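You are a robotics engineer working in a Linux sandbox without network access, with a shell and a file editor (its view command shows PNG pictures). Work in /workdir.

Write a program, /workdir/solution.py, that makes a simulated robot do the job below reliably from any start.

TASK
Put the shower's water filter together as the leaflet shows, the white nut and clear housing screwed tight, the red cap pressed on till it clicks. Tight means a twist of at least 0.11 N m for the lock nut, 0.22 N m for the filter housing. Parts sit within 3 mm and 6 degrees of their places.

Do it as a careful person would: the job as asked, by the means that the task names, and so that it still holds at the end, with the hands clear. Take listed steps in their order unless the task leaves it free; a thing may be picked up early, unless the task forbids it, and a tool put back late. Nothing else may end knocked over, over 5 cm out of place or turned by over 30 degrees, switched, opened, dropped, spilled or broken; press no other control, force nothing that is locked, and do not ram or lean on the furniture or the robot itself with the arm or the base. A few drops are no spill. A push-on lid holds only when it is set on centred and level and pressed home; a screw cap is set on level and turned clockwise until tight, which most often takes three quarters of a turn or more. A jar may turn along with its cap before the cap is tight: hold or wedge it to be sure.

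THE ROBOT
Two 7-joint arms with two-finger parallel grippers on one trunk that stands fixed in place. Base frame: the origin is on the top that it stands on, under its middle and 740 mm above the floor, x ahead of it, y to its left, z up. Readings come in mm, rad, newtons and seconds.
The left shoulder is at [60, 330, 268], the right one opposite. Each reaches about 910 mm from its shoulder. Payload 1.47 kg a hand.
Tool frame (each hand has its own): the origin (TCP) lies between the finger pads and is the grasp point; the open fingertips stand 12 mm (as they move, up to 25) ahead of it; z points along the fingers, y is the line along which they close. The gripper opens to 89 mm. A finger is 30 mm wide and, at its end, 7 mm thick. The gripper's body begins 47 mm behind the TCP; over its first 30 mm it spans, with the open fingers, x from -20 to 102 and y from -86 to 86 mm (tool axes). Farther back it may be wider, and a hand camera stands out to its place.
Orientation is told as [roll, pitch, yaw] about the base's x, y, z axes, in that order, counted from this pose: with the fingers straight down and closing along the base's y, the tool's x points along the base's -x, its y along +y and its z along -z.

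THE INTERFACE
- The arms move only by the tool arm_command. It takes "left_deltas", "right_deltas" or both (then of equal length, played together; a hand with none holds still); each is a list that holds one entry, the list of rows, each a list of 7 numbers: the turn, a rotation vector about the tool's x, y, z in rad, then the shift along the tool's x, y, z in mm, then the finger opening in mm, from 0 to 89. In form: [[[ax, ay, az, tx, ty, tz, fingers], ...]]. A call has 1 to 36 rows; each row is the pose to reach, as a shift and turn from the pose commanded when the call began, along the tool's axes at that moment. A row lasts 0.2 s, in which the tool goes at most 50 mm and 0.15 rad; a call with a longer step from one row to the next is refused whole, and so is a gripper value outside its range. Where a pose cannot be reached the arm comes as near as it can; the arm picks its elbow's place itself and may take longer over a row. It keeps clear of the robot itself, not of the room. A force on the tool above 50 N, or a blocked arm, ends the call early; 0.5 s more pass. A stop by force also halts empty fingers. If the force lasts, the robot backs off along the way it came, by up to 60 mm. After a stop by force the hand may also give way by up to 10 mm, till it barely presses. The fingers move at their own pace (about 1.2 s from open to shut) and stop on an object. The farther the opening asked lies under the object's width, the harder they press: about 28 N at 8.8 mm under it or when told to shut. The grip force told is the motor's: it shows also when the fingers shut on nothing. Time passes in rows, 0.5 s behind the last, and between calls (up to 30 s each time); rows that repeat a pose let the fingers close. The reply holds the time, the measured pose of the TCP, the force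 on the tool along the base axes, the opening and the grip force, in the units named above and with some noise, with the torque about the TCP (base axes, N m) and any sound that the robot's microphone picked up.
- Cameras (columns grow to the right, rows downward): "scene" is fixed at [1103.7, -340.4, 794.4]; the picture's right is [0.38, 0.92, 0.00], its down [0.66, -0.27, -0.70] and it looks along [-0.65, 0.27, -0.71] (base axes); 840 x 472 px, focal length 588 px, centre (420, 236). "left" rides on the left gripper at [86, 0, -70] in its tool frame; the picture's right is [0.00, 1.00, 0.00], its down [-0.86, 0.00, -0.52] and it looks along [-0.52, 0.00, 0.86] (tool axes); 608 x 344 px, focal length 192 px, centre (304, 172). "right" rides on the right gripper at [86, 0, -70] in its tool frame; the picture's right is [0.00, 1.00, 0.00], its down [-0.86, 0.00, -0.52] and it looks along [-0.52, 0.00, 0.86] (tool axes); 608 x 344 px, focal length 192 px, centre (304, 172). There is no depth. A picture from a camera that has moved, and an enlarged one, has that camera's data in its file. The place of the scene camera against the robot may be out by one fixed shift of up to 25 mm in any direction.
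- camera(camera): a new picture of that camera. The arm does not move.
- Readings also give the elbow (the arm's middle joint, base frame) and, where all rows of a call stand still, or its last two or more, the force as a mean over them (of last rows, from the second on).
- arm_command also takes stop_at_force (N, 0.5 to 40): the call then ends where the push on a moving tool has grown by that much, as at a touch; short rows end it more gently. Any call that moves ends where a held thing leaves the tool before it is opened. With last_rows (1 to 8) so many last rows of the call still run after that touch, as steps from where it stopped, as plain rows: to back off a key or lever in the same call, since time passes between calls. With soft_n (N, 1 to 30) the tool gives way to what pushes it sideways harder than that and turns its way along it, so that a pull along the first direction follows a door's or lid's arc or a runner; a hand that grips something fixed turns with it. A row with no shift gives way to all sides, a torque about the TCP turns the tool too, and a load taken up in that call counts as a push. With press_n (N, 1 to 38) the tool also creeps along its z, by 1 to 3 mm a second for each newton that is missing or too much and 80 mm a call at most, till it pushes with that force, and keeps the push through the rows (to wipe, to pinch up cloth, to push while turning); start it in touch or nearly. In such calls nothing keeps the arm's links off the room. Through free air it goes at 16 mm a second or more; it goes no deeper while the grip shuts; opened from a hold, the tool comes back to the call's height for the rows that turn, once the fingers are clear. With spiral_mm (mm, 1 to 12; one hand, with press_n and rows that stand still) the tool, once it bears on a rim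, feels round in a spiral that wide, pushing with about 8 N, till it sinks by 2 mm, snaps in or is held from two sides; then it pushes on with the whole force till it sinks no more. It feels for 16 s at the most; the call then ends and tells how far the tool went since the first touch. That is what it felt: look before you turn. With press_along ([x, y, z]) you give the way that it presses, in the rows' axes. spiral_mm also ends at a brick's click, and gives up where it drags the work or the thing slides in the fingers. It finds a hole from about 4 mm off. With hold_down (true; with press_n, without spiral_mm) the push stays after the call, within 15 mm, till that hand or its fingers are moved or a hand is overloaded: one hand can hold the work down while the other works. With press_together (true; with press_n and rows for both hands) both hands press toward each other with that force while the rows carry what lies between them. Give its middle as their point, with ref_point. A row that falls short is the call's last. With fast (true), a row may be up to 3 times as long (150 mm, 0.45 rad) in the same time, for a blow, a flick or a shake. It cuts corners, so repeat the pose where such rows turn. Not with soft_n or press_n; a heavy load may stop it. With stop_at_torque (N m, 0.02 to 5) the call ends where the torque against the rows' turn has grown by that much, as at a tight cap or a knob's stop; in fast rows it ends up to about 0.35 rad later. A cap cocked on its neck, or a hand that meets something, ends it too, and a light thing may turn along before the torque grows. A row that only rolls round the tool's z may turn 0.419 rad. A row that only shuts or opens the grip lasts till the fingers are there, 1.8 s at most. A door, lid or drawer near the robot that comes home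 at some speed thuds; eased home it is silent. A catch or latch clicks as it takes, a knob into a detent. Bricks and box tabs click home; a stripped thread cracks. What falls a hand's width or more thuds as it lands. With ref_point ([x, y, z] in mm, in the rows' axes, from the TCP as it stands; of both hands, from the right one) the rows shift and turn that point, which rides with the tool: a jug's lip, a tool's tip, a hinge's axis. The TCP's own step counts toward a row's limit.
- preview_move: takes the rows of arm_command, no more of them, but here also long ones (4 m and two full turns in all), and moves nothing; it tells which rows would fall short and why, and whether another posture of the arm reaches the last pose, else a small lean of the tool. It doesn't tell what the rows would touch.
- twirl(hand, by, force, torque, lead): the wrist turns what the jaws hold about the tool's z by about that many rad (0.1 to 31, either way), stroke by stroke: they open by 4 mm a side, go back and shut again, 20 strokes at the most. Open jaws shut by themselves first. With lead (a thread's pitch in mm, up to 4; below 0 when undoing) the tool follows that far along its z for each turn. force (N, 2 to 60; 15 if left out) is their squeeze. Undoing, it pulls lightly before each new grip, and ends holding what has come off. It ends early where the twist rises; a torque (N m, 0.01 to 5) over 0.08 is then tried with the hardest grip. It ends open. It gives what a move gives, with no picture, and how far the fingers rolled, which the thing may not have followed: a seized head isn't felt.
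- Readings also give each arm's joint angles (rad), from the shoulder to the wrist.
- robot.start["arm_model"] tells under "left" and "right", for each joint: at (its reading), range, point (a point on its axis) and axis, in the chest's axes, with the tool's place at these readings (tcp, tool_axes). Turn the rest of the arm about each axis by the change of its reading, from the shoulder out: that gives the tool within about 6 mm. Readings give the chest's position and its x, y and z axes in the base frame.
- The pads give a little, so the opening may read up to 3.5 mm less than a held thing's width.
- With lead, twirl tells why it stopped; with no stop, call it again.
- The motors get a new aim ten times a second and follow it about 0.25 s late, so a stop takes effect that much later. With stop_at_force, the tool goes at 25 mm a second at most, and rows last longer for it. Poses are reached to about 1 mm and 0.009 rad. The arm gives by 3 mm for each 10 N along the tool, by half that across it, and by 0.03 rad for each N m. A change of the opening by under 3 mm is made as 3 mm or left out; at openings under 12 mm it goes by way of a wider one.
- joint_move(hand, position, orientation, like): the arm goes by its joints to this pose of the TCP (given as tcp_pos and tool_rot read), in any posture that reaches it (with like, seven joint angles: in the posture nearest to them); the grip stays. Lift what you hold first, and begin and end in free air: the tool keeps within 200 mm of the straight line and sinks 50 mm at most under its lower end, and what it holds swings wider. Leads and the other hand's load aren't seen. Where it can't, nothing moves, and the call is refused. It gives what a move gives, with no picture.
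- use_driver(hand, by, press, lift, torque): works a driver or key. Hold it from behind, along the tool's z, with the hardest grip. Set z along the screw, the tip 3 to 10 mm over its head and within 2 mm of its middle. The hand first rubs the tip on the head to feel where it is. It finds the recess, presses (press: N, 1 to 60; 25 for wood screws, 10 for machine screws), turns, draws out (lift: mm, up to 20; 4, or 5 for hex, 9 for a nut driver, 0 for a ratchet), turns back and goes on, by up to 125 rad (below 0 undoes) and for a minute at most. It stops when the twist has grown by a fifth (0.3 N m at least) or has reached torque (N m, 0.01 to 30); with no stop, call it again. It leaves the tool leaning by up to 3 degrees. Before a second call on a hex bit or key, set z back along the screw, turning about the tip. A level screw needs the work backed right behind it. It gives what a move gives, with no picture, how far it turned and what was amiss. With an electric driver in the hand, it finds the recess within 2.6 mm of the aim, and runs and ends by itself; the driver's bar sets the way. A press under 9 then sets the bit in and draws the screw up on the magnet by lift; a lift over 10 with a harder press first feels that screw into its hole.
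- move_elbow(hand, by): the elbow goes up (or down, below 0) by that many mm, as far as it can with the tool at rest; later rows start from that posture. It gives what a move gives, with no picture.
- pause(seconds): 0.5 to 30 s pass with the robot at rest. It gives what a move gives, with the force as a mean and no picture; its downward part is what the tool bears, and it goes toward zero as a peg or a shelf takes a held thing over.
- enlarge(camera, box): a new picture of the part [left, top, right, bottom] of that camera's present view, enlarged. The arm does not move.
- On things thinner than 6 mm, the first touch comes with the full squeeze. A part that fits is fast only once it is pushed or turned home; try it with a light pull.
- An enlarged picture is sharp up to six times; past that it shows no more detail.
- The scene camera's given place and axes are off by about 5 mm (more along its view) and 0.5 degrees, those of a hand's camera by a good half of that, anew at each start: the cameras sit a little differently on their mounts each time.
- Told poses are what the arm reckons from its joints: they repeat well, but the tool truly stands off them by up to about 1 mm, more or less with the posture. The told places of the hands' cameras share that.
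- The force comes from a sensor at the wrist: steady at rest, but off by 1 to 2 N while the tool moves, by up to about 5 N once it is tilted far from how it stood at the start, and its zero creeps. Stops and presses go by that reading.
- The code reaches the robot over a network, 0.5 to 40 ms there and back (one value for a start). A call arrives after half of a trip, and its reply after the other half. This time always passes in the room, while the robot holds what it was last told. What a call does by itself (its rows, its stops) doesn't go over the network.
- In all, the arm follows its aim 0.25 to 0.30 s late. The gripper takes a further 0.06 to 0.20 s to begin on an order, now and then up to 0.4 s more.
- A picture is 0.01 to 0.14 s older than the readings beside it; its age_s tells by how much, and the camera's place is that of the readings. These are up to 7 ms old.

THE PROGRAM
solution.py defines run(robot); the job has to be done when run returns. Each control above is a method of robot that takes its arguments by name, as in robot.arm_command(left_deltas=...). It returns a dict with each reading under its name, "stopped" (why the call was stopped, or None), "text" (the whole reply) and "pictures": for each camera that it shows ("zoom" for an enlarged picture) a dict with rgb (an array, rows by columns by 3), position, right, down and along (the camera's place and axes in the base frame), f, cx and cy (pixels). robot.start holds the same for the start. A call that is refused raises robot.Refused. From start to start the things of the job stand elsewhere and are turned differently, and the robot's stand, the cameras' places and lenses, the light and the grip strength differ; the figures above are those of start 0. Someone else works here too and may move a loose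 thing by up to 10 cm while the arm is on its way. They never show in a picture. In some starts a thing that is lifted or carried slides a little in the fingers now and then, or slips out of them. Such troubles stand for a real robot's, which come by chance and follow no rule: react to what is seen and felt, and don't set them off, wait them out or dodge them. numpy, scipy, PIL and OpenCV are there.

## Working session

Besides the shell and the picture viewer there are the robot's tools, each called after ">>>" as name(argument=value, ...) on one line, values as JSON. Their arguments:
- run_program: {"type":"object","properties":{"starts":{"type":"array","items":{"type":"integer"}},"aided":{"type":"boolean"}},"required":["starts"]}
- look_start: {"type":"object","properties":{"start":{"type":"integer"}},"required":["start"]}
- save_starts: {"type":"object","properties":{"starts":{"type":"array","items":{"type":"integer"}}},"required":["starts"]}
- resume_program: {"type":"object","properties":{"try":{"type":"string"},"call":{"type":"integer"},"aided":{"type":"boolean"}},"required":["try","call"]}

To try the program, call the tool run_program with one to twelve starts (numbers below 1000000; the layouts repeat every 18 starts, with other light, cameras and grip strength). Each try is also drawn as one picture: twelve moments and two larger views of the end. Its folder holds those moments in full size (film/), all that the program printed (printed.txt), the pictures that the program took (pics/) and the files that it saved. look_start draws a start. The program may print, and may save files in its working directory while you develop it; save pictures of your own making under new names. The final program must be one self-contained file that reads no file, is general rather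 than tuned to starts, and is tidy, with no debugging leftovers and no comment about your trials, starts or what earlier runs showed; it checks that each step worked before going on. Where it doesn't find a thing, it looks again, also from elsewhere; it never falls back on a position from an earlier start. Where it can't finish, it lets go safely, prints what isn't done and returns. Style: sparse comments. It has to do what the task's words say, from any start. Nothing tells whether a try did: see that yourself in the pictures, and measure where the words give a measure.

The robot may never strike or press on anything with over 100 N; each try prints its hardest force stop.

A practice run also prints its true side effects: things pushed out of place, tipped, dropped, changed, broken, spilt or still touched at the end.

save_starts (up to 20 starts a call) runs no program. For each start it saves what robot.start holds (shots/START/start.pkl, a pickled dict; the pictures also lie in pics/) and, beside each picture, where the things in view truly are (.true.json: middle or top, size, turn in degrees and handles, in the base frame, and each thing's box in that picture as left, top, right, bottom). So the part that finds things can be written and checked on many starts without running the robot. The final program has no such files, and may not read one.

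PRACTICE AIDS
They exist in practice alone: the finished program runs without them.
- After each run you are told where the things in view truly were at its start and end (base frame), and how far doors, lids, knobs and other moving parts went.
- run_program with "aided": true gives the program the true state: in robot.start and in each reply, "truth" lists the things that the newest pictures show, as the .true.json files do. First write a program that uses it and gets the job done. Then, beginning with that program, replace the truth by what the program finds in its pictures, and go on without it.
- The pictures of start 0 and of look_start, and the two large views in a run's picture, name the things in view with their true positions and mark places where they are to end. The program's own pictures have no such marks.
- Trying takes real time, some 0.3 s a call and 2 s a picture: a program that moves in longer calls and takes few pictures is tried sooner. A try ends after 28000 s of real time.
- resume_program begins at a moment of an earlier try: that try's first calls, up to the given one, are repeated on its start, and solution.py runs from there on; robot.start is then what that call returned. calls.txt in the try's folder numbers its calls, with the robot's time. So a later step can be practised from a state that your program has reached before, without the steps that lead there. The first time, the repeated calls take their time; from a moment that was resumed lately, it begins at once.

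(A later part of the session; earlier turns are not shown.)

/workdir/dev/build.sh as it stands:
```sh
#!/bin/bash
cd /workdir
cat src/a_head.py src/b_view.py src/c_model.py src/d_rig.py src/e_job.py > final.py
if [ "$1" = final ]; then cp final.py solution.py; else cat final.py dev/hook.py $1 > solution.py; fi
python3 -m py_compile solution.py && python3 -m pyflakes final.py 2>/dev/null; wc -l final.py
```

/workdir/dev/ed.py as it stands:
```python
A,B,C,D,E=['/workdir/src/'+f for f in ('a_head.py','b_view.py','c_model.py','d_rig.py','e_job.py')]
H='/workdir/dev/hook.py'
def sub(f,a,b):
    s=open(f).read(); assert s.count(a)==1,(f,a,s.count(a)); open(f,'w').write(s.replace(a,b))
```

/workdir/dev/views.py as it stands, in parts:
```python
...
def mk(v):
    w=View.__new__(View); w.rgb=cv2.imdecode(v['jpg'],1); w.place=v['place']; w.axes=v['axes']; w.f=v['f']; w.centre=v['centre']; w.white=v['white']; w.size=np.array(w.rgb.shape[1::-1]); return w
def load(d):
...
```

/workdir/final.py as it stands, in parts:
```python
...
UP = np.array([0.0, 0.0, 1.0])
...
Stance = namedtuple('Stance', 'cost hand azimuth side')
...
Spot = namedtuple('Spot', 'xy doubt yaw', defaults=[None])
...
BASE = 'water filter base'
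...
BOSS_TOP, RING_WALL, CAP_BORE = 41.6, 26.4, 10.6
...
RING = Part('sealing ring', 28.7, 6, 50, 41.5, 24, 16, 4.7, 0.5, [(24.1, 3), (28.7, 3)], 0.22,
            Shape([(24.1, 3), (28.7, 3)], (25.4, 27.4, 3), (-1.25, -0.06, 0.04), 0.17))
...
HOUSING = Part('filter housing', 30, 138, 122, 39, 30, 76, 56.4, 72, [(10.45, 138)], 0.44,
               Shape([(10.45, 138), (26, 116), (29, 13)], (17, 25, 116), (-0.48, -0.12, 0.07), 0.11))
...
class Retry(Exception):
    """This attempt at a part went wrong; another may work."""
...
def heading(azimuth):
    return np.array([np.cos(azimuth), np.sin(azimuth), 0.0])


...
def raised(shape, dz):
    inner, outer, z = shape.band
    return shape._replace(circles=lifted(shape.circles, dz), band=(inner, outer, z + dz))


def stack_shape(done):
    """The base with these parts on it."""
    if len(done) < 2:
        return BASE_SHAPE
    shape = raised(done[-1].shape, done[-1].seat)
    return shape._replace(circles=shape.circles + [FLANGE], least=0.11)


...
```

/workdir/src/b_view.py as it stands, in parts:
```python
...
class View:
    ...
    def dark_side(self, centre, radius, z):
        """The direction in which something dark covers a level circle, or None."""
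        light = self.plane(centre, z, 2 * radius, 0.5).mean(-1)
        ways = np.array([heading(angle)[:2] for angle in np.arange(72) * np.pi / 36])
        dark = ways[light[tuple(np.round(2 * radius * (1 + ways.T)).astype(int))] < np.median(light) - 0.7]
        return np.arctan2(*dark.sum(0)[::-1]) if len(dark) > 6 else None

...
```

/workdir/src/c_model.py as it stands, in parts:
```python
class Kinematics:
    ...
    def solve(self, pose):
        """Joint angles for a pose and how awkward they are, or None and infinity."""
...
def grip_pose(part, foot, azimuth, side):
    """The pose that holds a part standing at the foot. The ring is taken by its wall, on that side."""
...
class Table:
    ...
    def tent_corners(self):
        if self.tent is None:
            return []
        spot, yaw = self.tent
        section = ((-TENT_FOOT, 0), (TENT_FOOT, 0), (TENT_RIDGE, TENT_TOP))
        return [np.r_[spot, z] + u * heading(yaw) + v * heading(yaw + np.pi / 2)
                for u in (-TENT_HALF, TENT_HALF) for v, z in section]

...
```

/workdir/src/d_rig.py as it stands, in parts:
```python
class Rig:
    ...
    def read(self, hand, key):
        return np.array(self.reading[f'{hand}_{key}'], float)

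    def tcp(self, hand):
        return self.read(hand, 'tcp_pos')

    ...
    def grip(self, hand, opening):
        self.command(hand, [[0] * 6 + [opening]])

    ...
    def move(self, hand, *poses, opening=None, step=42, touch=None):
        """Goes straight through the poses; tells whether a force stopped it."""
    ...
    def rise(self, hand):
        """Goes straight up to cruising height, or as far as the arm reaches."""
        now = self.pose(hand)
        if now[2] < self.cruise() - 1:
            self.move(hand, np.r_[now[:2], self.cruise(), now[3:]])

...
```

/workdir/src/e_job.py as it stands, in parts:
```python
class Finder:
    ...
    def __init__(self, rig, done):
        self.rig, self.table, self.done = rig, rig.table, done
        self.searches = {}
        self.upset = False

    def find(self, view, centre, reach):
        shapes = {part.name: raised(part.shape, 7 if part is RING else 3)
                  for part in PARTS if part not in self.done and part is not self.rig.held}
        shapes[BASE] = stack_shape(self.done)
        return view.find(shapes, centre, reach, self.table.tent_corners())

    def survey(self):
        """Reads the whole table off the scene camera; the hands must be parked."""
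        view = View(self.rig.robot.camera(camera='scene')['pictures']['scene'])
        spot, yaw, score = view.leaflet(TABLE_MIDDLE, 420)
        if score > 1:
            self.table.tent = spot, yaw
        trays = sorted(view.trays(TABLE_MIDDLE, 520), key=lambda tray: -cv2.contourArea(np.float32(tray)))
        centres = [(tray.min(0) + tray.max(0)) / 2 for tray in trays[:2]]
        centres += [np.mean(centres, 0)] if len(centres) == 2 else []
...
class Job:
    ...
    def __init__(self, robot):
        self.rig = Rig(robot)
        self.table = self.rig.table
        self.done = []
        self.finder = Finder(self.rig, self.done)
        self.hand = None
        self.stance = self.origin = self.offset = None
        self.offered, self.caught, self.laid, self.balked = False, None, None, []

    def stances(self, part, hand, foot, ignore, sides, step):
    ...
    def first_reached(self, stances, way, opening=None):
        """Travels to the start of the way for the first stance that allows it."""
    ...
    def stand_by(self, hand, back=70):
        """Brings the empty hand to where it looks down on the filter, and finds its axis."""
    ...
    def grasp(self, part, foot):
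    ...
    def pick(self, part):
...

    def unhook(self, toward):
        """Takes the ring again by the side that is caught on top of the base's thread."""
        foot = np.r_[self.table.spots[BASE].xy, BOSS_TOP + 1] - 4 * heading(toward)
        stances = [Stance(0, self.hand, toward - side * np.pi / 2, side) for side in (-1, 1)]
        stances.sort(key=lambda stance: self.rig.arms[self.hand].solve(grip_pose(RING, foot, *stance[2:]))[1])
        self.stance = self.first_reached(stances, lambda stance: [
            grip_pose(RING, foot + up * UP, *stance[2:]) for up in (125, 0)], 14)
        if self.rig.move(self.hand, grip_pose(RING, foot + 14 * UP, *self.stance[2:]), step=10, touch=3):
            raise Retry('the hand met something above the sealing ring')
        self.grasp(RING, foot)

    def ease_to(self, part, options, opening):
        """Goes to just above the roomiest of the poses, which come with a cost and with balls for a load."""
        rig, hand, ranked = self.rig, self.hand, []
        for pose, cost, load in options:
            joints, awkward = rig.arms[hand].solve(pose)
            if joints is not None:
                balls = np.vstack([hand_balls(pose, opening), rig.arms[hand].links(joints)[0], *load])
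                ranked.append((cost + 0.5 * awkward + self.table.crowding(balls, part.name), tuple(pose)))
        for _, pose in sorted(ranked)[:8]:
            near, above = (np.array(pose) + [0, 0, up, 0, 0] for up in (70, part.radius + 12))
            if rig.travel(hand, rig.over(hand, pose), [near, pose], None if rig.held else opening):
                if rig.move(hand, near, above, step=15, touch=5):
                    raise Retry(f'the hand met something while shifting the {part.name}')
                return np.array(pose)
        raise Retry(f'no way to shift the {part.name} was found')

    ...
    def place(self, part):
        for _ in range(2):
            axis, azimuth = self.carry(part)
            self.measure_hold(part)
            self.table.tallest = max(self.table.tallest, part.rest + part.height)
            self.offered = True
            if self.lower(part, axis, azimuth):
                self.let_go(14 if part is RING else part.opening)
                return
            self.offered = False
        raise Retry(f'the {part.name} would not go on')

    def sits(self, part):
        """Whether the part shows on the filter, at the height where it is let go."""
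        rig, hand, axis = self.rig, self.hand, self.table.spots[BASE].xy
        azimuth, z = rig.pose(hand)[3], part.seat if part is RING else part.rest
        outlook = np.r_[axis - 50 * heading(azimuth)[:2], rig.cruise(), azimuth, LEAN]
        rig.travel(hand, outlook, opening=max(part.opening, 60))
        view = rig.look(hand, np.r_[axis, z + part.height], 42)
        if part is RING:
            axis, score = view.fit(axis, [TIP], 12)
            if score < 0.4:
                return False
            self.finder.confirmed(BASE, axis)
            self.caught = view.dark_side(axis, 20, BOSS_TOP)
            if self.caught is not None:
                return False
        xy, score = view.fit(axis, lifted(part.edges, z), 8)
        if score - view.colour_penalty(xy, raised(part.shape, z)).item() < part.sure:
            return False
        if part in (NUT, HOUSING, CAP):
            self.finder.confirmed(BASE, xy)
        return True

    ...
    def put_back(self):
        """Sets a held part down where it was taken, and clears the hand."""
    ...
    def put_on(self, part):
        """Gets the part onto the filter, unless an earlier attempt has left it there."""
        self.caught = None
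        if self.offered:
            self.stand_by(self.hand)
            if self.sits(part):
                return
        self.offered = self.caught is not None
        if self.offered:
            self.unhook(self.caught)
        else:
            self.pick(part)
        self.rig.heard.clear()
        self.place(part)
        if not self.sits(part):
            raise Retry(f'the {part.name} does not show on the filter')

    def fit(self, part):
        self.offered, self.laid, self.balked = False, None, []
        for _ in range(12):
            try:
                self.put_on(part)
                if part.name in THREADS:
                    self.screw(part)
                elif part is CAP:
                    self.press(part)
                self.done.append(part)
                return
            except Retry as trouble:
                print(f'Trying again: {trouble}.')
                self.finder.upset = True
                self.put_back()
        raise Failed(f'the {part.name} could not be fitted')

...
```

```bash
cd /workdir; sed -n '/ lower sealing/,/pick steel/p' runs/027_start45/log.txt | cut -c1-200 | head -50; tail -1 runs/027_start45/log.txt;  sed -n '/ lower sealing/,/pick steel/p' runs/021_start2/log.txt | cut -c1-200 | head -30; tail -1 runs/021_start2/log.txt
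```

```text
  78.1 #57   lower sealing ring [493.92, -165.48] 0.498
  79.6 #58      . arm r 4  [472.500,-140.200,171.800] F [0.000,0.400,0.400] M -0.060 w 4.800 j [-2.43, 0.2, 2.86, 2.8, 0.05, -0.16, -0.14]  
  80.4 #59      . arm r 1  [471.300,-140.200,172.300] F [0.000,0.100,0.300] M -0.030 w 4.800 j [-2.41, 0.21, 2.83, 2.8, 0.05, -0.15, -0.14]  
  84.7 #60      . arm r 19 {stop_at_f:3} [471.500,-139.400,81.800] F [0.100,-0.100,-0.100] M -0.020 w 4.800 j [-2.12, -0.25, 2.39, 2.76, -0.54, -0.57, 0.4]  
  86.0 #61      . arm r 4 {stop_at_f:3} [471.400,-140.700,76.000] F [0.400,0.000,-0.100] M -0.010 w 4.800 j [-2.1, -0.3, 2.38, 2.77, -0.48, -0.62, 0.39]  
  86.8 #62      . arm r 1 {stop_at_f:3} [471.700,-141.100,73.700] F [0.200,-0.100,0.300] M -0.010 w 4.800 j [-2.12, -0.3, 2.39, 2.76, -0.51, -0.61, 0.41]  
  88.3 #63      . arm r 5 {stop_at_f:3} [472.000,-139.700,70.000] F [0.500,-0.300,-0.100] M 0.020 w 4.800 j [-2.13, -0.32, 2.4, 2.75, -0.52, -0.64, 0.42] stopped in row 5 (right hand): the force on th
  88.3 #63   <- lower True
  89.2 #64     . arm r 1  [471.400,-140.600,70.000] F [0.600,-0.200,0.400] M 0.030 w 14.000 j [-2.13, -0.32, 2.39, 2.75, -0.52, -0.64, 0.42]  
  90.8 #65     . arm r 5  [471.300,-140.600,205.300] F [0.200,-0.700,0.300] M 0.020 w 14.000 j [-2.56, 0.31, 3.01, 2.77, 0.15, -0.02, -0.22]  
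  90.8 #65  sits sealing ring
  91.9 #67     . arm r 3  [449.300,-189.100,204.800] F [0.400,-0.100,0.100] M 0.000 w 60.000 j [-2.52, 0.49, 2.8, 2.89, -0.04, 0.03, -0.2]  
  91.9 #67   travel -> True
  91.9 #68     . pic 16 {camera:right, box:[254,154,354,211]} 
  91.9 #68     truth water filter base [491.000,-170.000,69.000] [0.000,137.000] tilt 0
  91.9 #68     truth sealing ring [492.000,-165.000,38.000] [19.000,57.000] tilt 24
  91.9 #68   fit [493.92, -165.48] [[24.100,27],[28.700,27]] 8 -> [[496.42, -164.68],0.391]
  91.9 #68  <- sits True
  91.9 #68 fit steel strainer
  91.9 #68  pick steel strainer
 369.0 #277 mount {right:[-0.21, 4.96, 2.43, 4.89, 1.07, 7.87]}
  40.0 #43   lower sealing ring [458.0, -0.99] 1.798
  41.6 #44      . arm r 4  [488.600,1.600,172.100] F [0.200,-1.200,0.200] M 0.000 w 4.800 j [0.28, 0.24, 0.17, 2.05, 0.87, 0.9, -1.93]  
  42.4 #45      . arm r 1  [487.500,0.700,172.500] F [0.300,-0.900,0.000] M 0.010 w 4.800 j [0.28, 0.23, 0.17, 2.05, 0.86, 0.91, -1.92]  
  46.8 #46      . arm r 19 {stop_at_f:3} [486.900,0.900,81.500] F [0.100,-0.900,0.500] M -0.010 w 4.800 j [0.31, 0.41, 0.16, 2.07, 1.0, 0.77, -2.13]  
  48.2 #47      . arm r 4 {stop_at_f:3} [487.500,1.400,76.100] F [0.100,-0.400,0.200] M 0.000 w 4.800 j [0.31, 0.42, 0.16, 2.06, 0.99, 0.76, -2.12]  
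  49.0 #48      . arm r 1 {stop_at_f:3} [487.400,1.400,72.700] F [0.200,-1.100,0.200] M 0.000 w 4.800 j [0.31, 0.44, 0.16, 2.06, 0.98, 0.76, -2.13]  
  50.5 #49      . arm r 5 {stop_at_f:3} [487.900,0.300,67.100] F [1.000,-0.600,0.400] M 0.010 w 4.800 j [0.3, 0.44, 0.17, 2.06, 1.01, 0.74, -2.15]  
  50.5 #49   <- lower True
  51.5 #50     . arm r 1  [488.400,0.500,67.700] F [1.300,-0.200,2.300] M 0.000 w 13.600 j [0.3, 0.44, 0.17, 2.06, 1.01, 0.75, -2.15]  
  53.1 #51     . arm r 5  [488.000,0.700,204.800] F [-0.100,-0.900,0.300] M -0.030 w 14.000 j [0.3, 0.18, 0.14, 2.02, 0.84, 0.96, -1.87]  
  53.1 #51  sits sealing ring
  54.9 #53     . arm r 3  [469.600,-50.000,204.800] F [-0.100,-0.500,0.500] M -0.020 w 60.000 j [0.23, 0.08, 0.1, 2.14, 0.84, 1.03, -1.95]  
  54.9 #53   travel -> True
  54.9 #54     . pic 14 {camera:right, box:[254,155,354,212]} 
  54.9 #54     truth water filter base [452.000,-4.000,69.000] [0.000,137.000] tilt 0
  54.9 #54     truth sealing ring [457.000,-3.000,38.000] [20.000,57.000] tilt 24
  54.9 #54   fit [458.0, -0.99] [[24.100,27],[28.700,27]] 6 -> [[455.3, -1.89],0.488]
  54.9 #54   has_colour -> True
  54.9 #54  <- sits True
  54.9 #54 fit steel strainer
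  54.9 #54  pick steel strainer
 547.5 #370 mount {right:[3.4, 1.05, -1.44, -0.42, -7.82, 1.88]}
```

```bash
cd /workdir; cat > dev/x7.py <<'EOF'
def _DEV(job):
    rig=job.rig; hand=job.hand='right'
    a=rig.tcp(hand)[1]<-100
    rig.mount_error[hand]=np.array([-0.21, 4.96, 2.43, 4.89, 1.07, 7.87] if a else [3.4, 1.05, -1.44, -0.42, -7.82, 1.88])*[1,1,1,1e-3,1e-3,1e-3]
    job.table.spots[BASE]=Spot(np.array([493.92, -165.48] if a else [458.0,-0.99]),0)
    job.origin=np.array([650,-200,11.]); job.offered=True
    for k in range(4):
        try:
            job.put_on(RING); print('ok'); break
        except Retry as e:
            print('retry',e); job.put_back()
EOF
dev/build.sh dev/x7.py
```

```text
1441 final.py
```

>>> resume_program(try="027_start45", call=67, aided=true)

```text
start 45: the program ran to its end; ended at 181 s after 72 calls; force stops 0; side effects: none; picture: runs/039_start45/film.png
truly, at the start (base frame, mm): water filter base middle [489.0, -164.0, 69.0], turned -176.0 degrees; sealing ring middle [652.0, -206.0, 14.0], turned 89.0 degrees; steel strainer middle [330.0, -160.0, 9.0], turned 86.0 degrees; gold cartridge middle [195.0, -236.0, 14.0], turned -7.0 degrees; orange cartridge middle [255.0, -154.0, 14.0], turned 86.0 degrees; black cartridge middle [324.0, -239.0, 14.0], turned 86.0 degrees; sediment pad middle [180.0, -149.0, 9.0], turned 86.0 degrees; lock nut middle [628.0, -125.0, 12.0], turned 89.0 degrees; filter housing middle [765.0, -152.0, 73.0], turned 89.0 degrees; dust cap middle [691.0, -126.0, 12.0], turned 89.0 degrees; small red t-shirt middle [296.0, 146.0, 11.0], its own corners (two of the hem, then the upper outer ends) [[269.0, 255.0, 12.0], [343.0, 255.0, 8.0], [362.0, 176.0, 9.0],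 [231.0, 174.0, 11.0]], the middle of its top edge [291.0, 258.0, 8.0], 27% lying open; filter layer tray middle [252.0, -194.0, 7.0], turned -4.0 degrees; filter leaflet middle [710.0, 125.0, 133.0], turned -5.0 degrees; filter housing tray middle [703.0, -171.0, 7.0], turned -1.0 degrees
truly, at the end (base frame, mm): water filter base middle [491.0, -170.0, 69.0], turned -176.0 degrees; sealing ring middle [492.0, -165.0, 38.0], turned 48.0 degrees; steel strainer middle [330.0, -160.0, 9.0], turned 86.0 degrees; gold cartridge middle [195.0, -236.0, 14.0], turned -7.0 degrees; orange cartridge middle [255.0, -154.0, 14.0], turned 86.0 degrees; black cartridge middle [324.0, -239.0, 14.0], turned 86.0 degrees; sediment pad middle [180.0, -149.0, 9.0], turned 86.0 degrees; lock nut middle [628.0, -125.0, 12.0], turned 89.0 degrees; filter housing middle [765.0, -152.0, 73.0], turned 89.0 degrees; dust cap middle [691.0, -126.0, 12.0], turned 89.0 degrees; filter layer tray middle [252.0, -194.0, 7.0], turned -4.0 degrees; filter housing tray middle [703.0, -171.0, 7.0], turned -1.0 degrees; small red t-shirt middle [296.0, 146.0, 11.0], its own corners (two of the hem, then the upper outer ends) [[269.0, 255.0, 12.0], [343.0, 255.0, 8.0], [362.0, 176.0, 9.0], [231.0, 174.0, 11.0]], the middle of its top edge [291.0, 258.0, 8.0], 27% lying open; filter leaflet middle [710.0, 125.0, 133.0], turned -5.0 degrees
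resumed; arm_model True
retry the base was not where it seemed to be
Traceback (most recent call last):
  File "solution.py", line 1513, in run
    _DEV(job) if '_DEV' in globals() else job.run()
    ~~~~^^^^^
  File "solution.py", line 1539, in _DEV
    job.put_on(RING); print('ok'); break
    ~~~~~~~~~~^^^^^^
  File "solution.py", line 1393, in put_on
    self.stand_by(self.hand)
    ~~~~~~~~~~~~~^^^^^^^^^^^
  File "solution.py", line 1467, in g
    try: r = fn(self, *a, **k)
             ~~^^^^^^^^^^^^^^^
  File "solution.py", line 960, in stand_by
    axis = self.finder.spot(self.hand, BASE)
  File "solution.py", line 879, in spot
    raise Failed(f'the {name} is nowhere to be seen')
<run_path>.Failed: the water filter base is nowhere to be seen

t 181.5 real 149 cpu 30
```

>>> resume_program(try="021_start2", call=53, aided=true)

```text
start 2: the program ran to its end; ended at 169 s after 86 calls; force stops 0; side effects: none; picture: runs/040_start2/film.png
truly, at the start (base frame, mm): water filter base middle [460.0, -3.0, 69.0], turned -50.0 degrees; sealing ring middle [551.0, 208.0, 14.0], turned 176.0 degrees; steel strainer middle [490.0, -125.0, 9.0], turned 180.0 degrees; gold cartridge middle [570.0, -216.0, 14.0], turned -9.0 degrees; orange cartridge middle [490.0, -200.0, 14.0], turned 180.0 degrees; black cartridge middle [570.0, -125.0, 14.0], turned 180.0 degrees; sediment pad middle [636.0, -292.0, 5.0], turned 132.0 degrees; lock nut middle [469.0, 189.0, 12.0], turned 176.0 degrees; filter housing middle [503.0, 324.0, 73.0], turned 176.0 degrees; dust cap middle [473.0, 252.0, 12.0], turned 176.0 degrees; filter leaflet middle [246.0, 164.0, 133.0], turned 92.0 degrees; filter housing tray middle [519.0, 260.0, 7.0], turned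 86.0 degrees; filter layer tray middle [530.0, -200.0, 7.0], turned 90.0 degrees; small red t-shirt middle [204.0, -154.0, 11.0], its own corners (two of the hem, then the upper outer ends) [[95.0, -181.0, 12.0], [95.0, -107.0, 8.0], [174.0, -88.0, 9.0], [176.0, -219.0, 11.0]], the middle of its top edge [92.0, -159.0, 8.0], 27% lying open
truly, at the end (base frame, mm): water filter base middle [455.0, -4.0, 69.0], turned -50.0 degrees; sealing ring middle [460.0, -3.0, 38.0], turned 164.0 degrees; steel strainer middle [490.0, -125.0, 9.0], turned 180.0 degrees; gold cartridge middle [570.0, -216.0, 14.0], turned -9.0 degrees; orange cartridge middle [490.0, -200.0, 14.0], turned 180.0 degrees; black cartridge middle [570.0, -125.0, 14.0], turned 180.0 degrees; sediment pad middle [636.0, -292.0, 5.0], turned 132.0 degrees; lock nut middle [469.0, 189.0, 12.0], turned 176.0 degrees; filter housing middle [503.0, 324.0, 73.0], turned 176.0 degrees; dust cap middle [473.0, 252.0, 12.0], turned 176.0 degrees; filter leaflet middle [246.0, 164.0, 133.0], turned 92.0 degrees; filter layer tray middle [530.0, -200.0, 7.0], turned 90.0 degrees; small red t-shirt middle [204.0, -154.0, 11.0], its own corners (two of the hem, then the upper outer ends) [[95.0, -181.0, 12.0], [95.0, -107.0, 8.0], [174.0, -88.0, 9.0], [176.0, -219.0, 11.0]], the middle of its top edge [92.0, -159.0, 8.0], 27% lying open; filter housing tray middle [519.0, 260.0, 7.0], turned 86.0 degrees
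resumed; arm_model True
retry the hand met something above the sealing ring
retry the hand met something above the sealing ring
retry the hand met something above the sealing ring
retry the hand met something above the sealing ring
t 169.3 real 197 cpu 33
```

```bash
cd /workdir; cut -c1-220 runs/040_start2/log.txt | head -48; echo; cut -c1-220 runs/039_start45/log.txt | grep -E "glance|find|truth" | head -30; cat > /tmp/m.py <<'EOF'
import sys; sys.path.insert(0,'/workdir/dev')
from views import *
ims=[]
for r in ('039_start45','040_start2'):
    V=pickle.load(open(f'/workdir/runs/{r}/V.pkl','rb'))
    ims+=[cv2.resize(mk(v).rgb,(608,344)) for v in V[:2]]
cv2.imwrite('/tmp/b.png',np.vstack([np.hstack(ims[:2]),np.hstack(ims[2:4])])[...,::-1])
EOF
python3 /tmp/m.py
```

```text
  54.9 #1   . pic 1 {camera:scene} 
  54.9 #2   . pic 2 {camera:left} 
  54.9 #3   . pic 3 {camera:right} 
  54.9 #3 stand_by right
  54.9 #3  park left
  56.5 #5    . arm r 1  [473.400,-68.600,204.600] F [0.200,-0.600,0.500] M 0.010 w 88.800 j [0.21, 0.07, 0.08, 2.15, 0.83, 1.05, -1.98]  
  56.5 #5  travel -> True
  56.5 #5  first_reached -> St(0.5,r,1.80,0)
  56.5 #5  glance right [458.0, -0.99] water filter base
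  56.5 #6     . pic 4 {camera:right, box:[133,72,476,266]} 
  56.5 #6     truth water filter base [452.000,-4.000,69.000] [0.000,137.000] tilt 0
  56.5 #6     truth sealing ring [457.000,-3.000,38.000] [20.000,57.000] tilt 24
  56.5 #6   find -> {steel str:[[489.0, -123.99],0.501], water fil:[[451.0, -2.99],0.383]}
  56.5 #6  <- glance True
  56.5 #6 <- stand_by [451.0, -2.99]
  56.5 #6 sits sealing ring
  58.4 #8    . arm r 1  [462.600,-51.700,205.600] F [0.400,-0.700,0.200] M 0.020 w 60.000 j [0.24, 0.05, 0.11, 2.17, 0.83, 1.02, -1.94]  
  58.4 #8  travel -> True
  58.4 #9    . pic 5 {camera:right, box:[255,154,354,210]} 
  58.4 #9    truth water filter base [452.000,-4.000,69.000] [0.000,137.000] tilt 0
  58.4 #9    truth sealing ring [457.000,-3.000,38.000] [20.000,57.000] tilt 24
  58.4 #9  fit [451.0, -2.99] [[5.300,137]] 12 -> [[450.3, -2.59],0.762]
  58.4 #9  dark_side -> -2.967
  58.4 #9 <- sits False
  58.4 #9 unhook -2.967
  58.4 #9  park left
  59.9 #11    . arm r 4  [428.400,-10.900,196.600] F [0.100,-0.900,0.100] M 0.000 w 14.000 j [0.3, -0.0, 0.18, 2.27, 0.93, 0.88, -1.89]  
  59.9 #11  travel -> True
  59.9 #11  first_reached -> St(0.0,r,-4.54,1)
  62.6 #12    . arm r 12 {stop_at_f:3} [429.000,-10.600,152.800] F [0.100,-0.800,1.200] M 0.040 w 14.000 j [0.31, 0.08, 0.19, 2.3, 1.0, 0.79, -1.99] stopped in row 6 (right hand): the force on the tool changed by as much
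  62.6 #12 !! unhook Retry('the hand met something above the sealing ring')
  62.6 #12 put_back
  63.8 #13    . arm r 1  [429.000,-10.600,154.200] F [-0.600,-1.100,3.200] M 0.020 w 26.000 j [0.31, 0.08, 0.19, 2.3, 1.0, 0.8, -1.99]  
  64.9 #14    . arm r 3  [429.800,-11.300,204.000] F [0.300,-1.100,0.200] M 0.010 w 26.000 j [0.3, -0.02, 0.18, 2.27, 0.92, 0.89, -1.87]  
  64.9 #14 stand_by right
  64.9 #14  park left
  66.2 #16    . arm r 3  [465.100,-71.400,204.300] F [0.500,-0.500,0.300] M 0.030 w 88.400 j [0.21, 0.04, 0.09, 2.18, 0.83, 1.04, -1.99]  
  66.2 #16  travel -> True
  66.2 #16  first_reached -> St(0.5,r,1.80,0)
  66.2 #16  glance right [450.3, -2.59] water filter base
  66.2 #17     . pic 6 {camera:right, box:[134,71,476,265]} 
  66.2 #17     truth water filter base [453.000,-4.000,69.000] [0.000,137.000] tilt 0
  66.2 #17     truth sealing ring [458.000,-3.000,38.000] [20.000,57.000] tilt 24
  66.2 #17   find -> {steel str:[[488.3, -123.59],0.484], sealing r:[[453.3, 3.41],0.395]}
  66.2 #17  <- glance False
  66.2 #17  glance right [451.6, -12.94] water filter base 220
  66.2 #18     . pic 7 {camera:right, box:[34,22,575,328]} 
  66.2 #18     truth water filter base [453.000,-4.000,69.000] [0.000,137.000] tilt 0

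  93.3 #5  glance right [493.92, -165.48] water filter base
  93.3 #6     truth water filter base [491.000,-170.000,69.000] [0.000,137.000] tilt 0
  93.3 #6     truth sealing ring [492.000,-165.000,38.000] [19.000,57.000] tilt 24
  93.3 #6   find -> {lock nut:[[632.92, -124.48],0.626], sealing r:[[496.92, -162.48],0.380]}
  93.3 #6  <- glance False
  93.3 #6  glance right [485.33, -169.79] water filter base 220
  93.3 #7     truth water filter base [491.000,-170.000,69.000] [0.000,137.000] tilt 0
  93.3 #7     truth sealing ring [492.000,-165.000,38.000] [19.000,57.000] tilt 24
  93.3 #7   find -> {lock nut:[[633.33, -123.79],0.555], steel str:[[329.33, -158.79],0.548], black car:[[323.33, -239.79],0.518], sealing r:[[497.33, -162.79],0.379], dust cap:[[696.33, -125.79],0.323]}
  93.3 #7  <- glance False
  97.9 #10   find -> {lock nut:[[617.0, -127.4],0.555], sediment :[[166.2, -155.4],0.500], black car:[[311.8, -245.0],0.481], orange ca:[[240.4, -159.6],0.480], steel str:[[317.4, -165.2],0.382], gold cart:[[181.6, -243.
  97.9 #11   find -> {black car:[[312.0, -245.0],0.613], orange ca:[[240.0, -159.0],0.600], gold cart:[[181.0, -243.0],0.552], sediment :[[166.0, -155.0],0.535], steel str:[[316.0, -165.0],0.462]}
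  97.9 #12   find -> {lock nut:[[617.0, -127.0],0.650], dust cap:[[681.0, -128.0],0.425], filter ho:[[756.0, -152.0],0.226]}
  97.9 #13     truth water filter base [491.000,-170.000,69.000] [0.000,137.000] tilt 0
  97.9 #13   find -> {lock nut:[[617.0, -127.0],0.672], black car:[[312.0, -245.0],0.610], steel str:[[316.0, -165.0],0.447], water fil:[[479.0, -174.0],0.177]}
 108.1 #15  glance right [479.0, -174.0] water filter base
 108.1 #16     truth water filter base [491.000,-170.000,69.000] [0.000,137.000] tilt 0
 108.1 #16     truth sealing ring [492.000,-165.000,38.000] [19.000,57.000] tilt 24
 108.1 #16   find -> {sealing r:[[495.0, -169.0],0.430]}
 108.1 #16  <- glance False
 111.2 #18  glance right [497.7, -373.83] water filter base 220
 111.2 #19   find -> {black car:[[323.7, -238.83],0.486], water fil:[[493.7, -166.83],0.141]}
 111.2 #19  <- glance True
 114.3 #21  glance right [493.7, -166.83] water filter base
 114.3 #22     truth water filter base [491.000,-170.000,69.000] [0.000,137.000] tilt 0
 114.3 #22     truth sealing ring [492.000,-165.000,38.000] [19.000,57.000] tilt 24
 114.3 #22   find -> {lock nut:[[633.7, -125.83],0.601], sealing r:[[495.7, -167.83],0.438]}
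 114.3 #22  <- glance False
 116.9 #24  glance right [719.08, -296.91] water filter base 220
 116.9 #25   find -> {dust cap:[[694.08, -122.91],0.395], filter ho:[[771.08, -147.91],0.191]}
```

View /tmp/b.png

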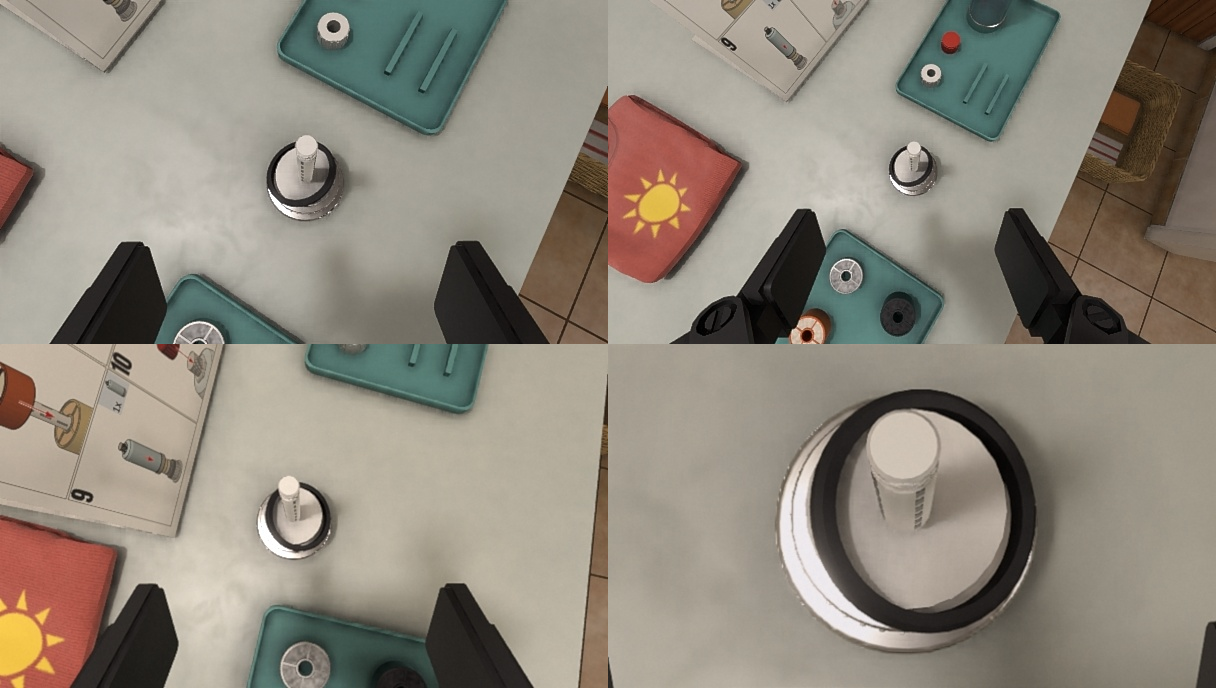

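```bash
cd /workdir; cat > dev/x7.py <<'EOF'
def _tr(job, part, tag):
    job.rig.robot.camera(camera=job.hand); job.rig.robot.camera(camera='scene')
    t = _T[part.name]; print(' ', tag, t['centre'], t['foot_top_z'], 'tilt', t['tilt'], 'base', _T[BASE]['centre'], 'w', job.rig.read(job.hand,'gripper_width'), job.rig.read(job.hand,'grip_force'), job.rig.read(job.hand,'contact_force'))
def _DEV(job):
    rig=job.rig; hand=job.hand='right'
    a=rig.tcp(hand)[1]<-100
    rig.mount_error[hand]=np.array([-0.21, 4.96, 2.43, 4.89, 1.07, 7.87] if a else [3.4, 1.05, -1.44, -0.42, -7.82, 1.88])*[1,1,1,1e-3,1e-3,1e-3]
    job.table.spots[BASE]=Spot(np.array([493.92, -165.48] if a else [458.0,-0.99]),0)
    job.sits(RING); toward=job.caught; print('caught',toward)
    part=RING._replace(opening=72,width=57.4,depth=0)
    foot=np.r_[job.table.spots[BASE].xy,32]-5*heading(toward)
    stances=[Stance(0,hand,toward+t,0) for t in (0,np.pi)]
    stances.sort(key=lambda s: rig.arms[hand].solve(grip_pose(part,foot,s.azimuth,0))[1])
    s=job.first_reached(stances,lambda s:[grip_pose(part,foot+up*UP,s.azimuth,0) for up in (125,0)],72)
    pose=grip_pose(part,foot,s.azimuth,0)
    print(rig.move(hand,pose,step=8,touch=3)); _tr(job,RING,'down')
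    rig.grip(hand,0 if a else 54); _tr(job,RING,'shut')
    rig.move(hand,pose+[0,0,20,0,0],step=3,touch=3); _tr(job,RING,'up')
    rig.move(hand,pose+np.r_[5*heading(toward)+20*UP,0,0]); _tr(job,RING,'centred')
    print(rig.move(hand,pose+np.r_[5*heading(toward)-5*UP,0,0],step=2,touch=4)); _tr(job,RING,'down')
    rig.grip(hand,72); rig.rise(hand); _tr(job,RING,'end')
EOF
dev/build.sh dev/x7.py
```

```text
1441 final.py
```

>>> resume_program(try="027_start45", call=67, aided=true)

```text
start 45: the program ran to its end; ended at 111 s after 27 calls; force stops 0; side effects: none; picture: runs/041_start45/film.png
truly, at the start (base frame, mm): water filter base middle [489.0, -164.0, 69.0], turned -176.0 degrees; sealing ring middle [652.0, -206.0, 14.0], turned 89.0 degrees; steel strainer middle [330.0, -160.0, 9.0], turned 86.0 degrees; gold cartridge middle [195.0, -236.0, 14.0], turned -7.0 degrees; orange cartridge middle [255.0, -154.0, 14.0], turned 86.0 degrees; black cartridge middle [324.0, -239.0, 14.0], turned 86.0 degrees; sediment pad middle [180.0, -149.0, 9.0], turned 86.0 degrees; lock nut middle [628.0, -125.0, 12.0], turned 89.0 degrees; filter housing middle [765.0, -152.0, 73.0], turned 89.0 degrees; dust cap middle [691.0, -126.0, 12.0], turned 89.0 degrees; small red t-shirt middle [296.0, 146.0, 11.0], its own corners (two of the hem, then the upper outer ends) [[269.0, 255.0, 12.0], [343.0, 255.0, 8.0], [362.0, 176.0, 9.0], [231.0, 174.0, 11.0]], the middle of its top edge [291.0, 258.0, 8.0], 27% lying open; filter layer tray middle [252.0, -194.0, 7.0], turned -4.0 degrees; filter leaflet middle [710.0, 125.0, 133.0], turned -5.0 degrees; filter housing tray middle [703.0, -171.0, 7.0], turned -1.0 degrees
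truly, at the end (base frame, mm): water filter base middle [494.0, -172.0, 69.0], turned -176.0 degrees; sealing ring middle [494.0, -173.0, 27.0], turned 41.0 degrees; steel strainer middle [330.0, -160.0, 9.0], turned 86.0 degrees; gold cartridge middle [195.0, -236.0, 14.0], turned -7.0 degrees; orange cartridge middle [255.0, -154.0, 14.0], turned 86.0 degrees; black cartridge middle [324.0, -239.0, 14.0], turned 86.0 degrees; sediment pad middle [180.0, -149.0, 9.0], turned 86.0 degrees; lock nut middle [628.0, -125.0, 12.0], turned 89.0 degrees; filter housing middle [765.0, -152.0, 73.0], turned 89.0 degrees; dust cap middle [691.0, -126.0, 12.0], turned 89.0 degrees; filter housing tray middle [703.0, -171.0, 7.0], turned -1.0 degrees; filter layer tray middle [252.0, -194.0, 7.0], turned -4.0 degrees; filter leaflet middle [710.0, 125.0, 133.0], turned -5.0 degrees; small red t-shirt middle [296.0, 146.0, 11.0], its own corners (two of the hem, then the upper outer ends) [[269.0, 255.0, 12.0], [343.0, 255.0, 8.0], [362.0, 176.0, 9.0], [231.0, 174.0, 11.0]], the middle of its top edge [291.0, 258.0, 8.0], 27% lying open
resumed; arm_model True
caught -1.7016960206944716
False
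  down [492.0, -165.0, 38.0] [19.0, 57.0] tilt 24 base [491.0, -170.0, 69.0] w 72.0 0.1 [-0.1  0.1  0. ]
  shut [495.0, -168.0, 41.0] [21.0, 61.0] tilt 25 base [493.0, -170.0, 69.0] w 57.6 20.7 [0.2 0.  0.1]
  up [495.0, -167.0, 61.0] [41.0, 81.0] tilt 25 base [493.0, -170.0, 69.0] w 57.6 21.6 [0.2 0.  0.1]
  centred [494.0, -172.0, 60.0] [40.0, 79.0] tilt 25 base [493.0, -170.0, 69.0] w 57.6 20.6 [0.  0.2 0. ]
False
  down [494.0, -172.0, 36.0] [30.0, 42.0] tilt 5 base [494.0, -172.0, 69.0] w 57.6 20.6 [0.  0.  0.1]
  end [494.0, -173.0, 27.0] [24.0, 30.0] tilt 0 base [494.0, -172.0, 69.0] w 71.6 0.0 [-0.2  0.1  0. ]
t 111.3 real 41 cpu 1
```

>>> resume_program(try="021_start2", call=53, aided=true)

```text
start 2: the program ran to its end; ended at 76 s after 27 calls; force stops 0; side effects: none; picture: runs/042_start2/film.png
truly, at the start (base frame, mm): water filter base middle [460.0, -3.0, 69.0], turned -50.0 degrees; sealing ring middle [551.0, 208.0, 14.0], turned 176.0 degrees; steel strainer middle [490.0, -125.0, 9.0], turned 180.0 degrees; gold cartridge middle [570.0, -216.0, 14.0], turned -9.0 degrees; orange cartridge middle [490.0, -200.0, 14.0], turned 180.0 degrees; black cartridge middle [570.0, -125.0, 14.0], turned 180.0 degrees; sediment pad middle [636.0, -292.0, 5.0], turned 132.0 degrees; lock nut middle [469.0, 189.0, 12.0], turned 176.0 degrees; filter housing middle [503.0, 324.0, 73.0], turned 176.0 degrees; dust cap middle [473.0, 252.0, 12.0], turned 176.0 degrees; filter leaflet middle [246.0, 164.0, 133.0], turned 92.0 degrees; filter housing tray middle [519.0, 260.0, 7.0], turned 86.0 degrees; filter layer tray middle [530.0, -200.0, 7.0], turned 90.0 degrees; small red t-shirt middle [204.0, -154.0, 11.0], its own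 corners (two of the hem, then the upper outer ends) [[95.0, -181.0, 12.0], [95.0, -107.0, 8.0], [174.0, -88.0, 9.0], [176.0, -219.0, 11.0]], the middle of its top edge [92.0, -159.0, 8.0], 27% lying open
truly, at the end (base frame, mm): water filter base middle [451.0, -3.0, 69.0], turned -50.0 degrees; sealing ring middle [449.0, -4.0, 36.0], turned 170.0 degrees; steel strainer middle [490.0, -125.0, 9.0], turned 180.0 degrees; gold cartridge middle [570.0, -216.0, 14.0], turned -9.0 degrees; orange cartridge middle [490.0, -200.0, 14.0], turned 180.0 degrees; black cartridge middle [570.0, -125.0, 14.0], turned 180.0 degrees; sediment pad middle [636.0, -292.0, 5.0], turned 132.0 degrees; lock nut middle [469.0, 189.0, 12.0], turned 176.0 degrees; filter housing middle [503.0, 324.0, 73.0], turned 176.0 degrees; dust cap middle [473.0, 252.0, 12.0], turned 176.0 degrees; filter leaflet middle [246.0, 164.0, 133.0], turned 92.0 degrees; filter layer tray middle [530.0, -200.0, 7.0], turned 90.0 degrees; filter housing tray middle [519.0, 260.0, 7.0], turned 86.0 degrees; small red t-shirt middle [204.0, -154.0, 11.0], its own corners (two of the hem, then the upper outer ends) [[95.0, -181.0, 12.0], [95.0, -107.0, 8.0], [174.0, -88.0, 9.0], [176.0, -219.0, 11.0]], the middle of its top edge [92.0, -159.0, 8.0], 27% lying open
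resumed; arm_model True
caught -2.836160034490786
False
  down [457.0, -3.0, 38.0] [20.0, 57.0] tilt 24 base [452.0, -4.0, 69.0] w 72.0 0.0 [-1.4  1.1  1.2]
  shut [453.0, -2.0, 38.0] [20.0, 55.0] tilt 22 base [452.0, -3.0, 69.0] w 56.8 6.6 [-1.4  1.3  0.9]
  up [454.0, -2.0, 57.0] [39.0, 74.0] tilt 23 base [452.0, -3.0, 69.0] w 56.8 7.2 [-1.5  1.2  0.6]
  centred [449.0, -5.0, 56.0] [39.0, 74.0] tilt 22 base [452.0, -3.0, 69.0] w 56.8 7.4 [-1.7  1.2  0.9]
True
  down [449.0, -4.0, 37.0] [21.0, 52.0] tilt 19 base [451.0, -3.0, 69.0] w 56.4 5.7 [-1.4  0.6  0.6]
  end [449.0, -4.0, 36.0] [21.0, 52.0] tilt 19 base [451.0, -3.0, 69.0] w 72.0 0.1 [-2.   0.7  0.3]
t 75.8 real 44 cpu 1
```

```bash
cd /workdir; cat > /tmp/p.py <<'EOF'
from ed import *
s=open(E).read()
i=s.index("    def unhook(self, toward):"); j=s.index("    def ease_to(self")
s=s[:i]+'''    def unhook(self, toward):
        """Takes the ring across its outside, where it hangs askew with that side on top of the thread."""
        ring = RING._replace(opening=72, width=57.4, depth=0)
        foot = np.r_[self.table.spots[BASE].xy, 32] - 5 * heading(toward)
        stances = [Stance(0, self.hand, azimuth, 0) for azimuth in (toward, toward + np.pi)]
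        stances.sort(key=lambda stance: self.rig.arms[self.hand].solve(grip_pose(ring, foot, *stance[2:]))[1])
        self.stance = self.first_reached(stances, lambda stance: [
            grip_pose(ring, foot + up * UP, *stance[2:]) for up in (125, 0)], ring.opening)
        if self.rig.move(self.hand, grip_pose(ring, foot + 14 * UP, *self.stance[2:]), step=10, touch=3):
            raise Retry('the hand met something above the sealing ring')
        self.grasp(ring, foot)

'''+s[j:]
open(E,'w').write(s)
sub(E,'''        self.upset = False

    def find(self, view, centre, reach):
        shapes = {part.name: raised(part.shape, 7 if part is RING else 3)
                  for part in PARTS if part not in self.done and part is not self.rig.held}
        shapes[BASE] = stack_shape(self.done)
        return view.find(shapes, centre, reach, self.table.tent_corners())
''','''        self.upset = False
        # The part that was last lowered onto the filter and may or may not be on it.
        self.offered = None

    def find(self, view, centre, reach):
        shapes = {part.name: raised(part.shape, 7 if part is RING else 3)
                  for part in PARTS if part not in (*self.done, self.rig.held, self.offered)}
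        shapes[BASE] = stack_shape(self.done)
        if self.offered:
            shapes['topped'] = stack_shape([*self.done, self.offered])
        found = view.find(shapes, centre, reach, self.table.tent_corners())
        topped = found.pop('topped', (None, 0))
        if topped[1] > found.get(BASE, (None, 0))[1]:
            found[BASE] = topped
        return found
''')
sub(E,"""        self.offered, self.caught, self.laid, self.balked = False, None, None, []
""","""        self.laid, self.balked = None, []
""")
sub(E,"""            self.offered = True
""","""            self.finder.offered = part
""")
sub(E,"""            self.offered = False
        raise""","""            self.finder.offered = None
        raise""")
sub(E,"""            self.caught = view.dark_side(axis, 20, BOSS_TOP)
            if self.caught is not None:
                return False
""","""            caught = view.dark_side(axis, 20, BOSS_TOP)
            if caught is not None:
                self.unhook(caught)
                raise Retry('the sealing ring caught on the thread and was taken off')
""")
sub(E,"""        self.caught = None
        if self.offered:
            self.stand_by(self.hand)
            if self.sits(part):
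                return
        self.offered = self.caught is not None
        if self.offered:
            self.unhook(self.caught)
        else:
            self.pick(part)
""","""        if self.finder.offered:
            self.stand_by(self.hand)
            if self.sits(part):
                return
            self.finder.offered = None
        self.pick(part)
""")
sub(E,"""        self.offered, self.laid, self.balked = False, None, []
""","""        self.finder.offered, self.laid, self.balked = None, None, []
""")
EOF
cd dev && PYTHONPATH=. python3 /tmp/p.py && cd ..; grep -n "offered\|caught" src/e_job.py; cat > dev/x7.py <<'EOF'
def _DEV(job):
    rig=job.rig; hand=job.hand='right'
    a=rig.tcp(hand)[1]<-100
    rig.mount_error[hand]=np.array([-0.21, 4.96, 2.43, 4.89, 1.07, 7.87] if a else [3.4, 1.05, -1.44, -0.42, -7.82, 1.88])*[1,1,1,1e-3,1e-3,1e-3]
    job.table.spots[BASE]=Spot(np.array([493.92, -165.48] if a else [458.0,-0.99]),0)
    job.origin=np.array([652,-206,11.] if a else [551,208,11.]); job.finder.offered=RING
    job.table.spots[HOUSING.name]=Spot(np.array([765.,-152] if a else [503.,324]),3)
    job.table.tent=(np.array([710.,125]),-0.087) if a else (np.array([246.,164]),1.6)
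    for k in range(5):
        try:
            job.put_on(RING); print('ok'); break
        except Retry as e:
            print('retry',e); job.put_back()
EOF
dev/build.sh dev/x7.py
```

```text
9:        self.offered = None
13:                  for part in PARTS if part not in (*self.done, self.rig.held, self.offered)}
15:        if self.offered:
16:            shapes['topped'] = stack_shape([*self.done, self.offered])
472:            self.finder.offered = part
476:            self.finder.offered = None
491:            caught = view.dark_side(axis, 20, BOSS_TOP)
492:            if caught is not None:
493:                self.unhook(caught)
494:                raise Retry('the sealing ring caught on the thread and was taken off')
613:        if self.finder.offered:
617:            self.finder.offered = None
625:        self.finder.offered, self.laid, self.balked = None, None, []
1447 final.py
```

>>> resume_program(try="027_start45", call=67, aided=true)

```text
start 45: the program ran to its end; ended at 183 s after 79 calls; force stops 0; side effects: none; picture: runs/043_start45/film.png
truly, at the start (base frame, mm): water filter base middle [489.0, -164.0, 69.0], turned -176.0 degrees; sealing ring middle [652.0, -206.0, 14.0], turned 89.0 degrees; steel strainer middle [330.0, -160.0, 9.0], turned 86.0 degrees; gold cartridge middle [195.0, -236.0, 14.0], turned -7.0 degrees; orange cartridge middle [255.0, -154.0, 14.0], turned 86.0 degrees; black cartridge middle [324.0, -239.0, 14.0], turned 86.0 degrees; sediment pad middle [180.0, -149.0, 9.0], turned 86.0 degrees; lock nut middle [628.0, -125.0, 12.0], turned 89.0 degrees; filter housing middle [765.0, -152.0, 73.0], turned 89.0 degrees; dust cap middle [691.0, -126.0, 12.0], turned 89.0 degrees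; small red t-shirt middle [296.0, 146.0, 11.0], its own corners (two of the hem, then the upper outer ends) [[269.0, 255.0, 12.0], [343.0, 255.0, 8.0], [362.0, 176.0, 9.0], [231.0, 174.0, 11.0]], the middle of its top edge [291.0, 258.0, 8.0], 27% lying open; filter layer tray middle [252.0, -194.0, 7.0], turned -4.0 degrees; filter leaflet middle [710.0, 125.0, 133.0], turned -5.0 degrees; filter housing tray middle [703.0, -171.0, 7.0], turned -1.0 degrees
truly, at the end (base frame, mm): water filter base middle [493.0, -171.0, 69.0], turned -176.0 degrees; sealing ring middle [501.0, -163.0, 37.0], turned 32.0 degrees; steel strainer middle [330.0, -160.0, 9.0], turned 86.0 degrees; gold cartridge middle [195.0, -236.0, 14.0], turned -7.0 degrees; orange cartridge middle [255.0, -154.0, 14.0], turned 86.0 degrees; black cartridge middle [324.0, -239.0, 14.0], turned 86.0 degrees; sediment pad middle [180.0, -149.0, 9.0], turned 86.0 degrees; lock nut middle [628.0, -125.0, 12.0], turned 89.0 degrees; filter housing middle [765.0, -152.0, 73.0], turned 89.0 degrees; dust cap middle [691.0, -126.0, 12.0], turned 89.0 degrees; filter housing tray middle [703.0, -171.0, 7.0], turned -1.0 degrees; filter leaflet middle [710.0, 125.0, 133.0], turned -5.0 degrees; filter layer tray middle [252.0, -194.0, 7.0], turned -4.0 degrees
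resumed; arm_model True
retry the sealing ring caught on the thread and was taken off
retry the hand met something above the sealing ring
retry the sealing ring caught on the thread and was taken off
retry the sealing ring caught on the thread and was taken off
retry the sealing ring caught on the thread and was taken off
t 183.1 real 118 cpu 4
```

>>> resume_program(try="021_start2", call=53, aided=true)

```text
start 2: the program ran to its end; ended at 79 s after 27 calls; force stops 0; side effects: none; picture: runs/044_start2/film.png
truly, at the start (base frame, mm): water filter base middle [460.0, -3.0, 69.0], turned -50.0 degrees; sealing ring middle [551.0, 208.0, 14.0], turned 176.0 degrees; steel strainer middle [490.0, -125.0, 9.0], turned 180.0 degrees; gold cartridge middle [570.0, -216.0, 14.0], turned -9.0 degrees; orange cartridge middle [490.0, -200.0, 14.0], turned 180.0 degrees; black cartridge middle [570.0, -125.0, 14.0], turned 180.0 degrees; sediment pad middle [636.0, -292.0, 5.0], turned 132.0 degrees; lock nut middle [469.0, 189.0, 12.0], turned 176.0 degrees; filter housing middle [503.0, 324.0, 73.0], turned 176.0 degrees; dust cap middle [473.0, 252.0, 12.0], turned 176.0 degrees; filter leaflet middle [246.0, 164.0, 133.0], turned 92.0 degrees; filter housing tray middle [519.0, 260.0, 7.0], turned 86.0 degrees; filter layer tray middle [530.0, -200.0, 7.0], turned 90.0 degrees; small red t-shirt middle [204.0, -154.0, 11.0], its own corners (two of the hem, then the upper outer ends) [[95.0, -181.0, 12.0], [95.0, -107.0, 8.0], [174.0, -88.0, 9.0], [176.0, -219.0, 11.0]], the middle of its top edge [92.0, -159.0, 8.0], 27% lying open
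truly, at the end (base frame, mm): water filter base middle [452.0, -4.0, 69.0], turned -50.0 degrees; sealing ring middle [452.0, -4.0, 27.0], turned 176.0 degrees; steel strainer middle [490.0, -125.0, 9.0], turned 180.0 degrees; gold cartridge middle [570.0, -216.0, 14.0], turned -9.0 degrees; orange cartridge middle [490.0, -200.0, 14.0], turned 180.0 degrees; black cartridge middle [570.0, -125.0, 14.0], turned 180.0 degrees; sediment pad middle [636.0, -292.0, 5.0], turned 132.0 degrees; lock nut middle [469.0, 189.0, 12.0], turned 176.0 degrees; filter housing middle [503.0, 324.0, 73.0], turned 176.0 degrees; dust cap middle [473.0, 252.0, 12.0], turned 176.0 degrees; filter layer tray middle [530.0, -200.0, 7.0], turned 90.0 degrees; filter leaflet middle [246.0, 164.0, 133.0], turned 92.0 degrees; filter housing tray middle [519.0, 260.0, 7.0], turned 86.0 degrees; small red t-shirt middle [204.0, -154.0, 11.0], its own corners (two of the hem, then the upper outer ends) [[95.0, -181.0, 12.0], [95.0, -107.0, 8.0], [174.0, -88.0, 9.0], [176.0, -219.0, 11.0]], the middle of its top edge [92.0, -159.0, 8.0], 27% lying open
resumed; arm_model True
retry the sealing ring caught on the thread and was taken off
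ok
t 78.6 real 44 cpu 2
```

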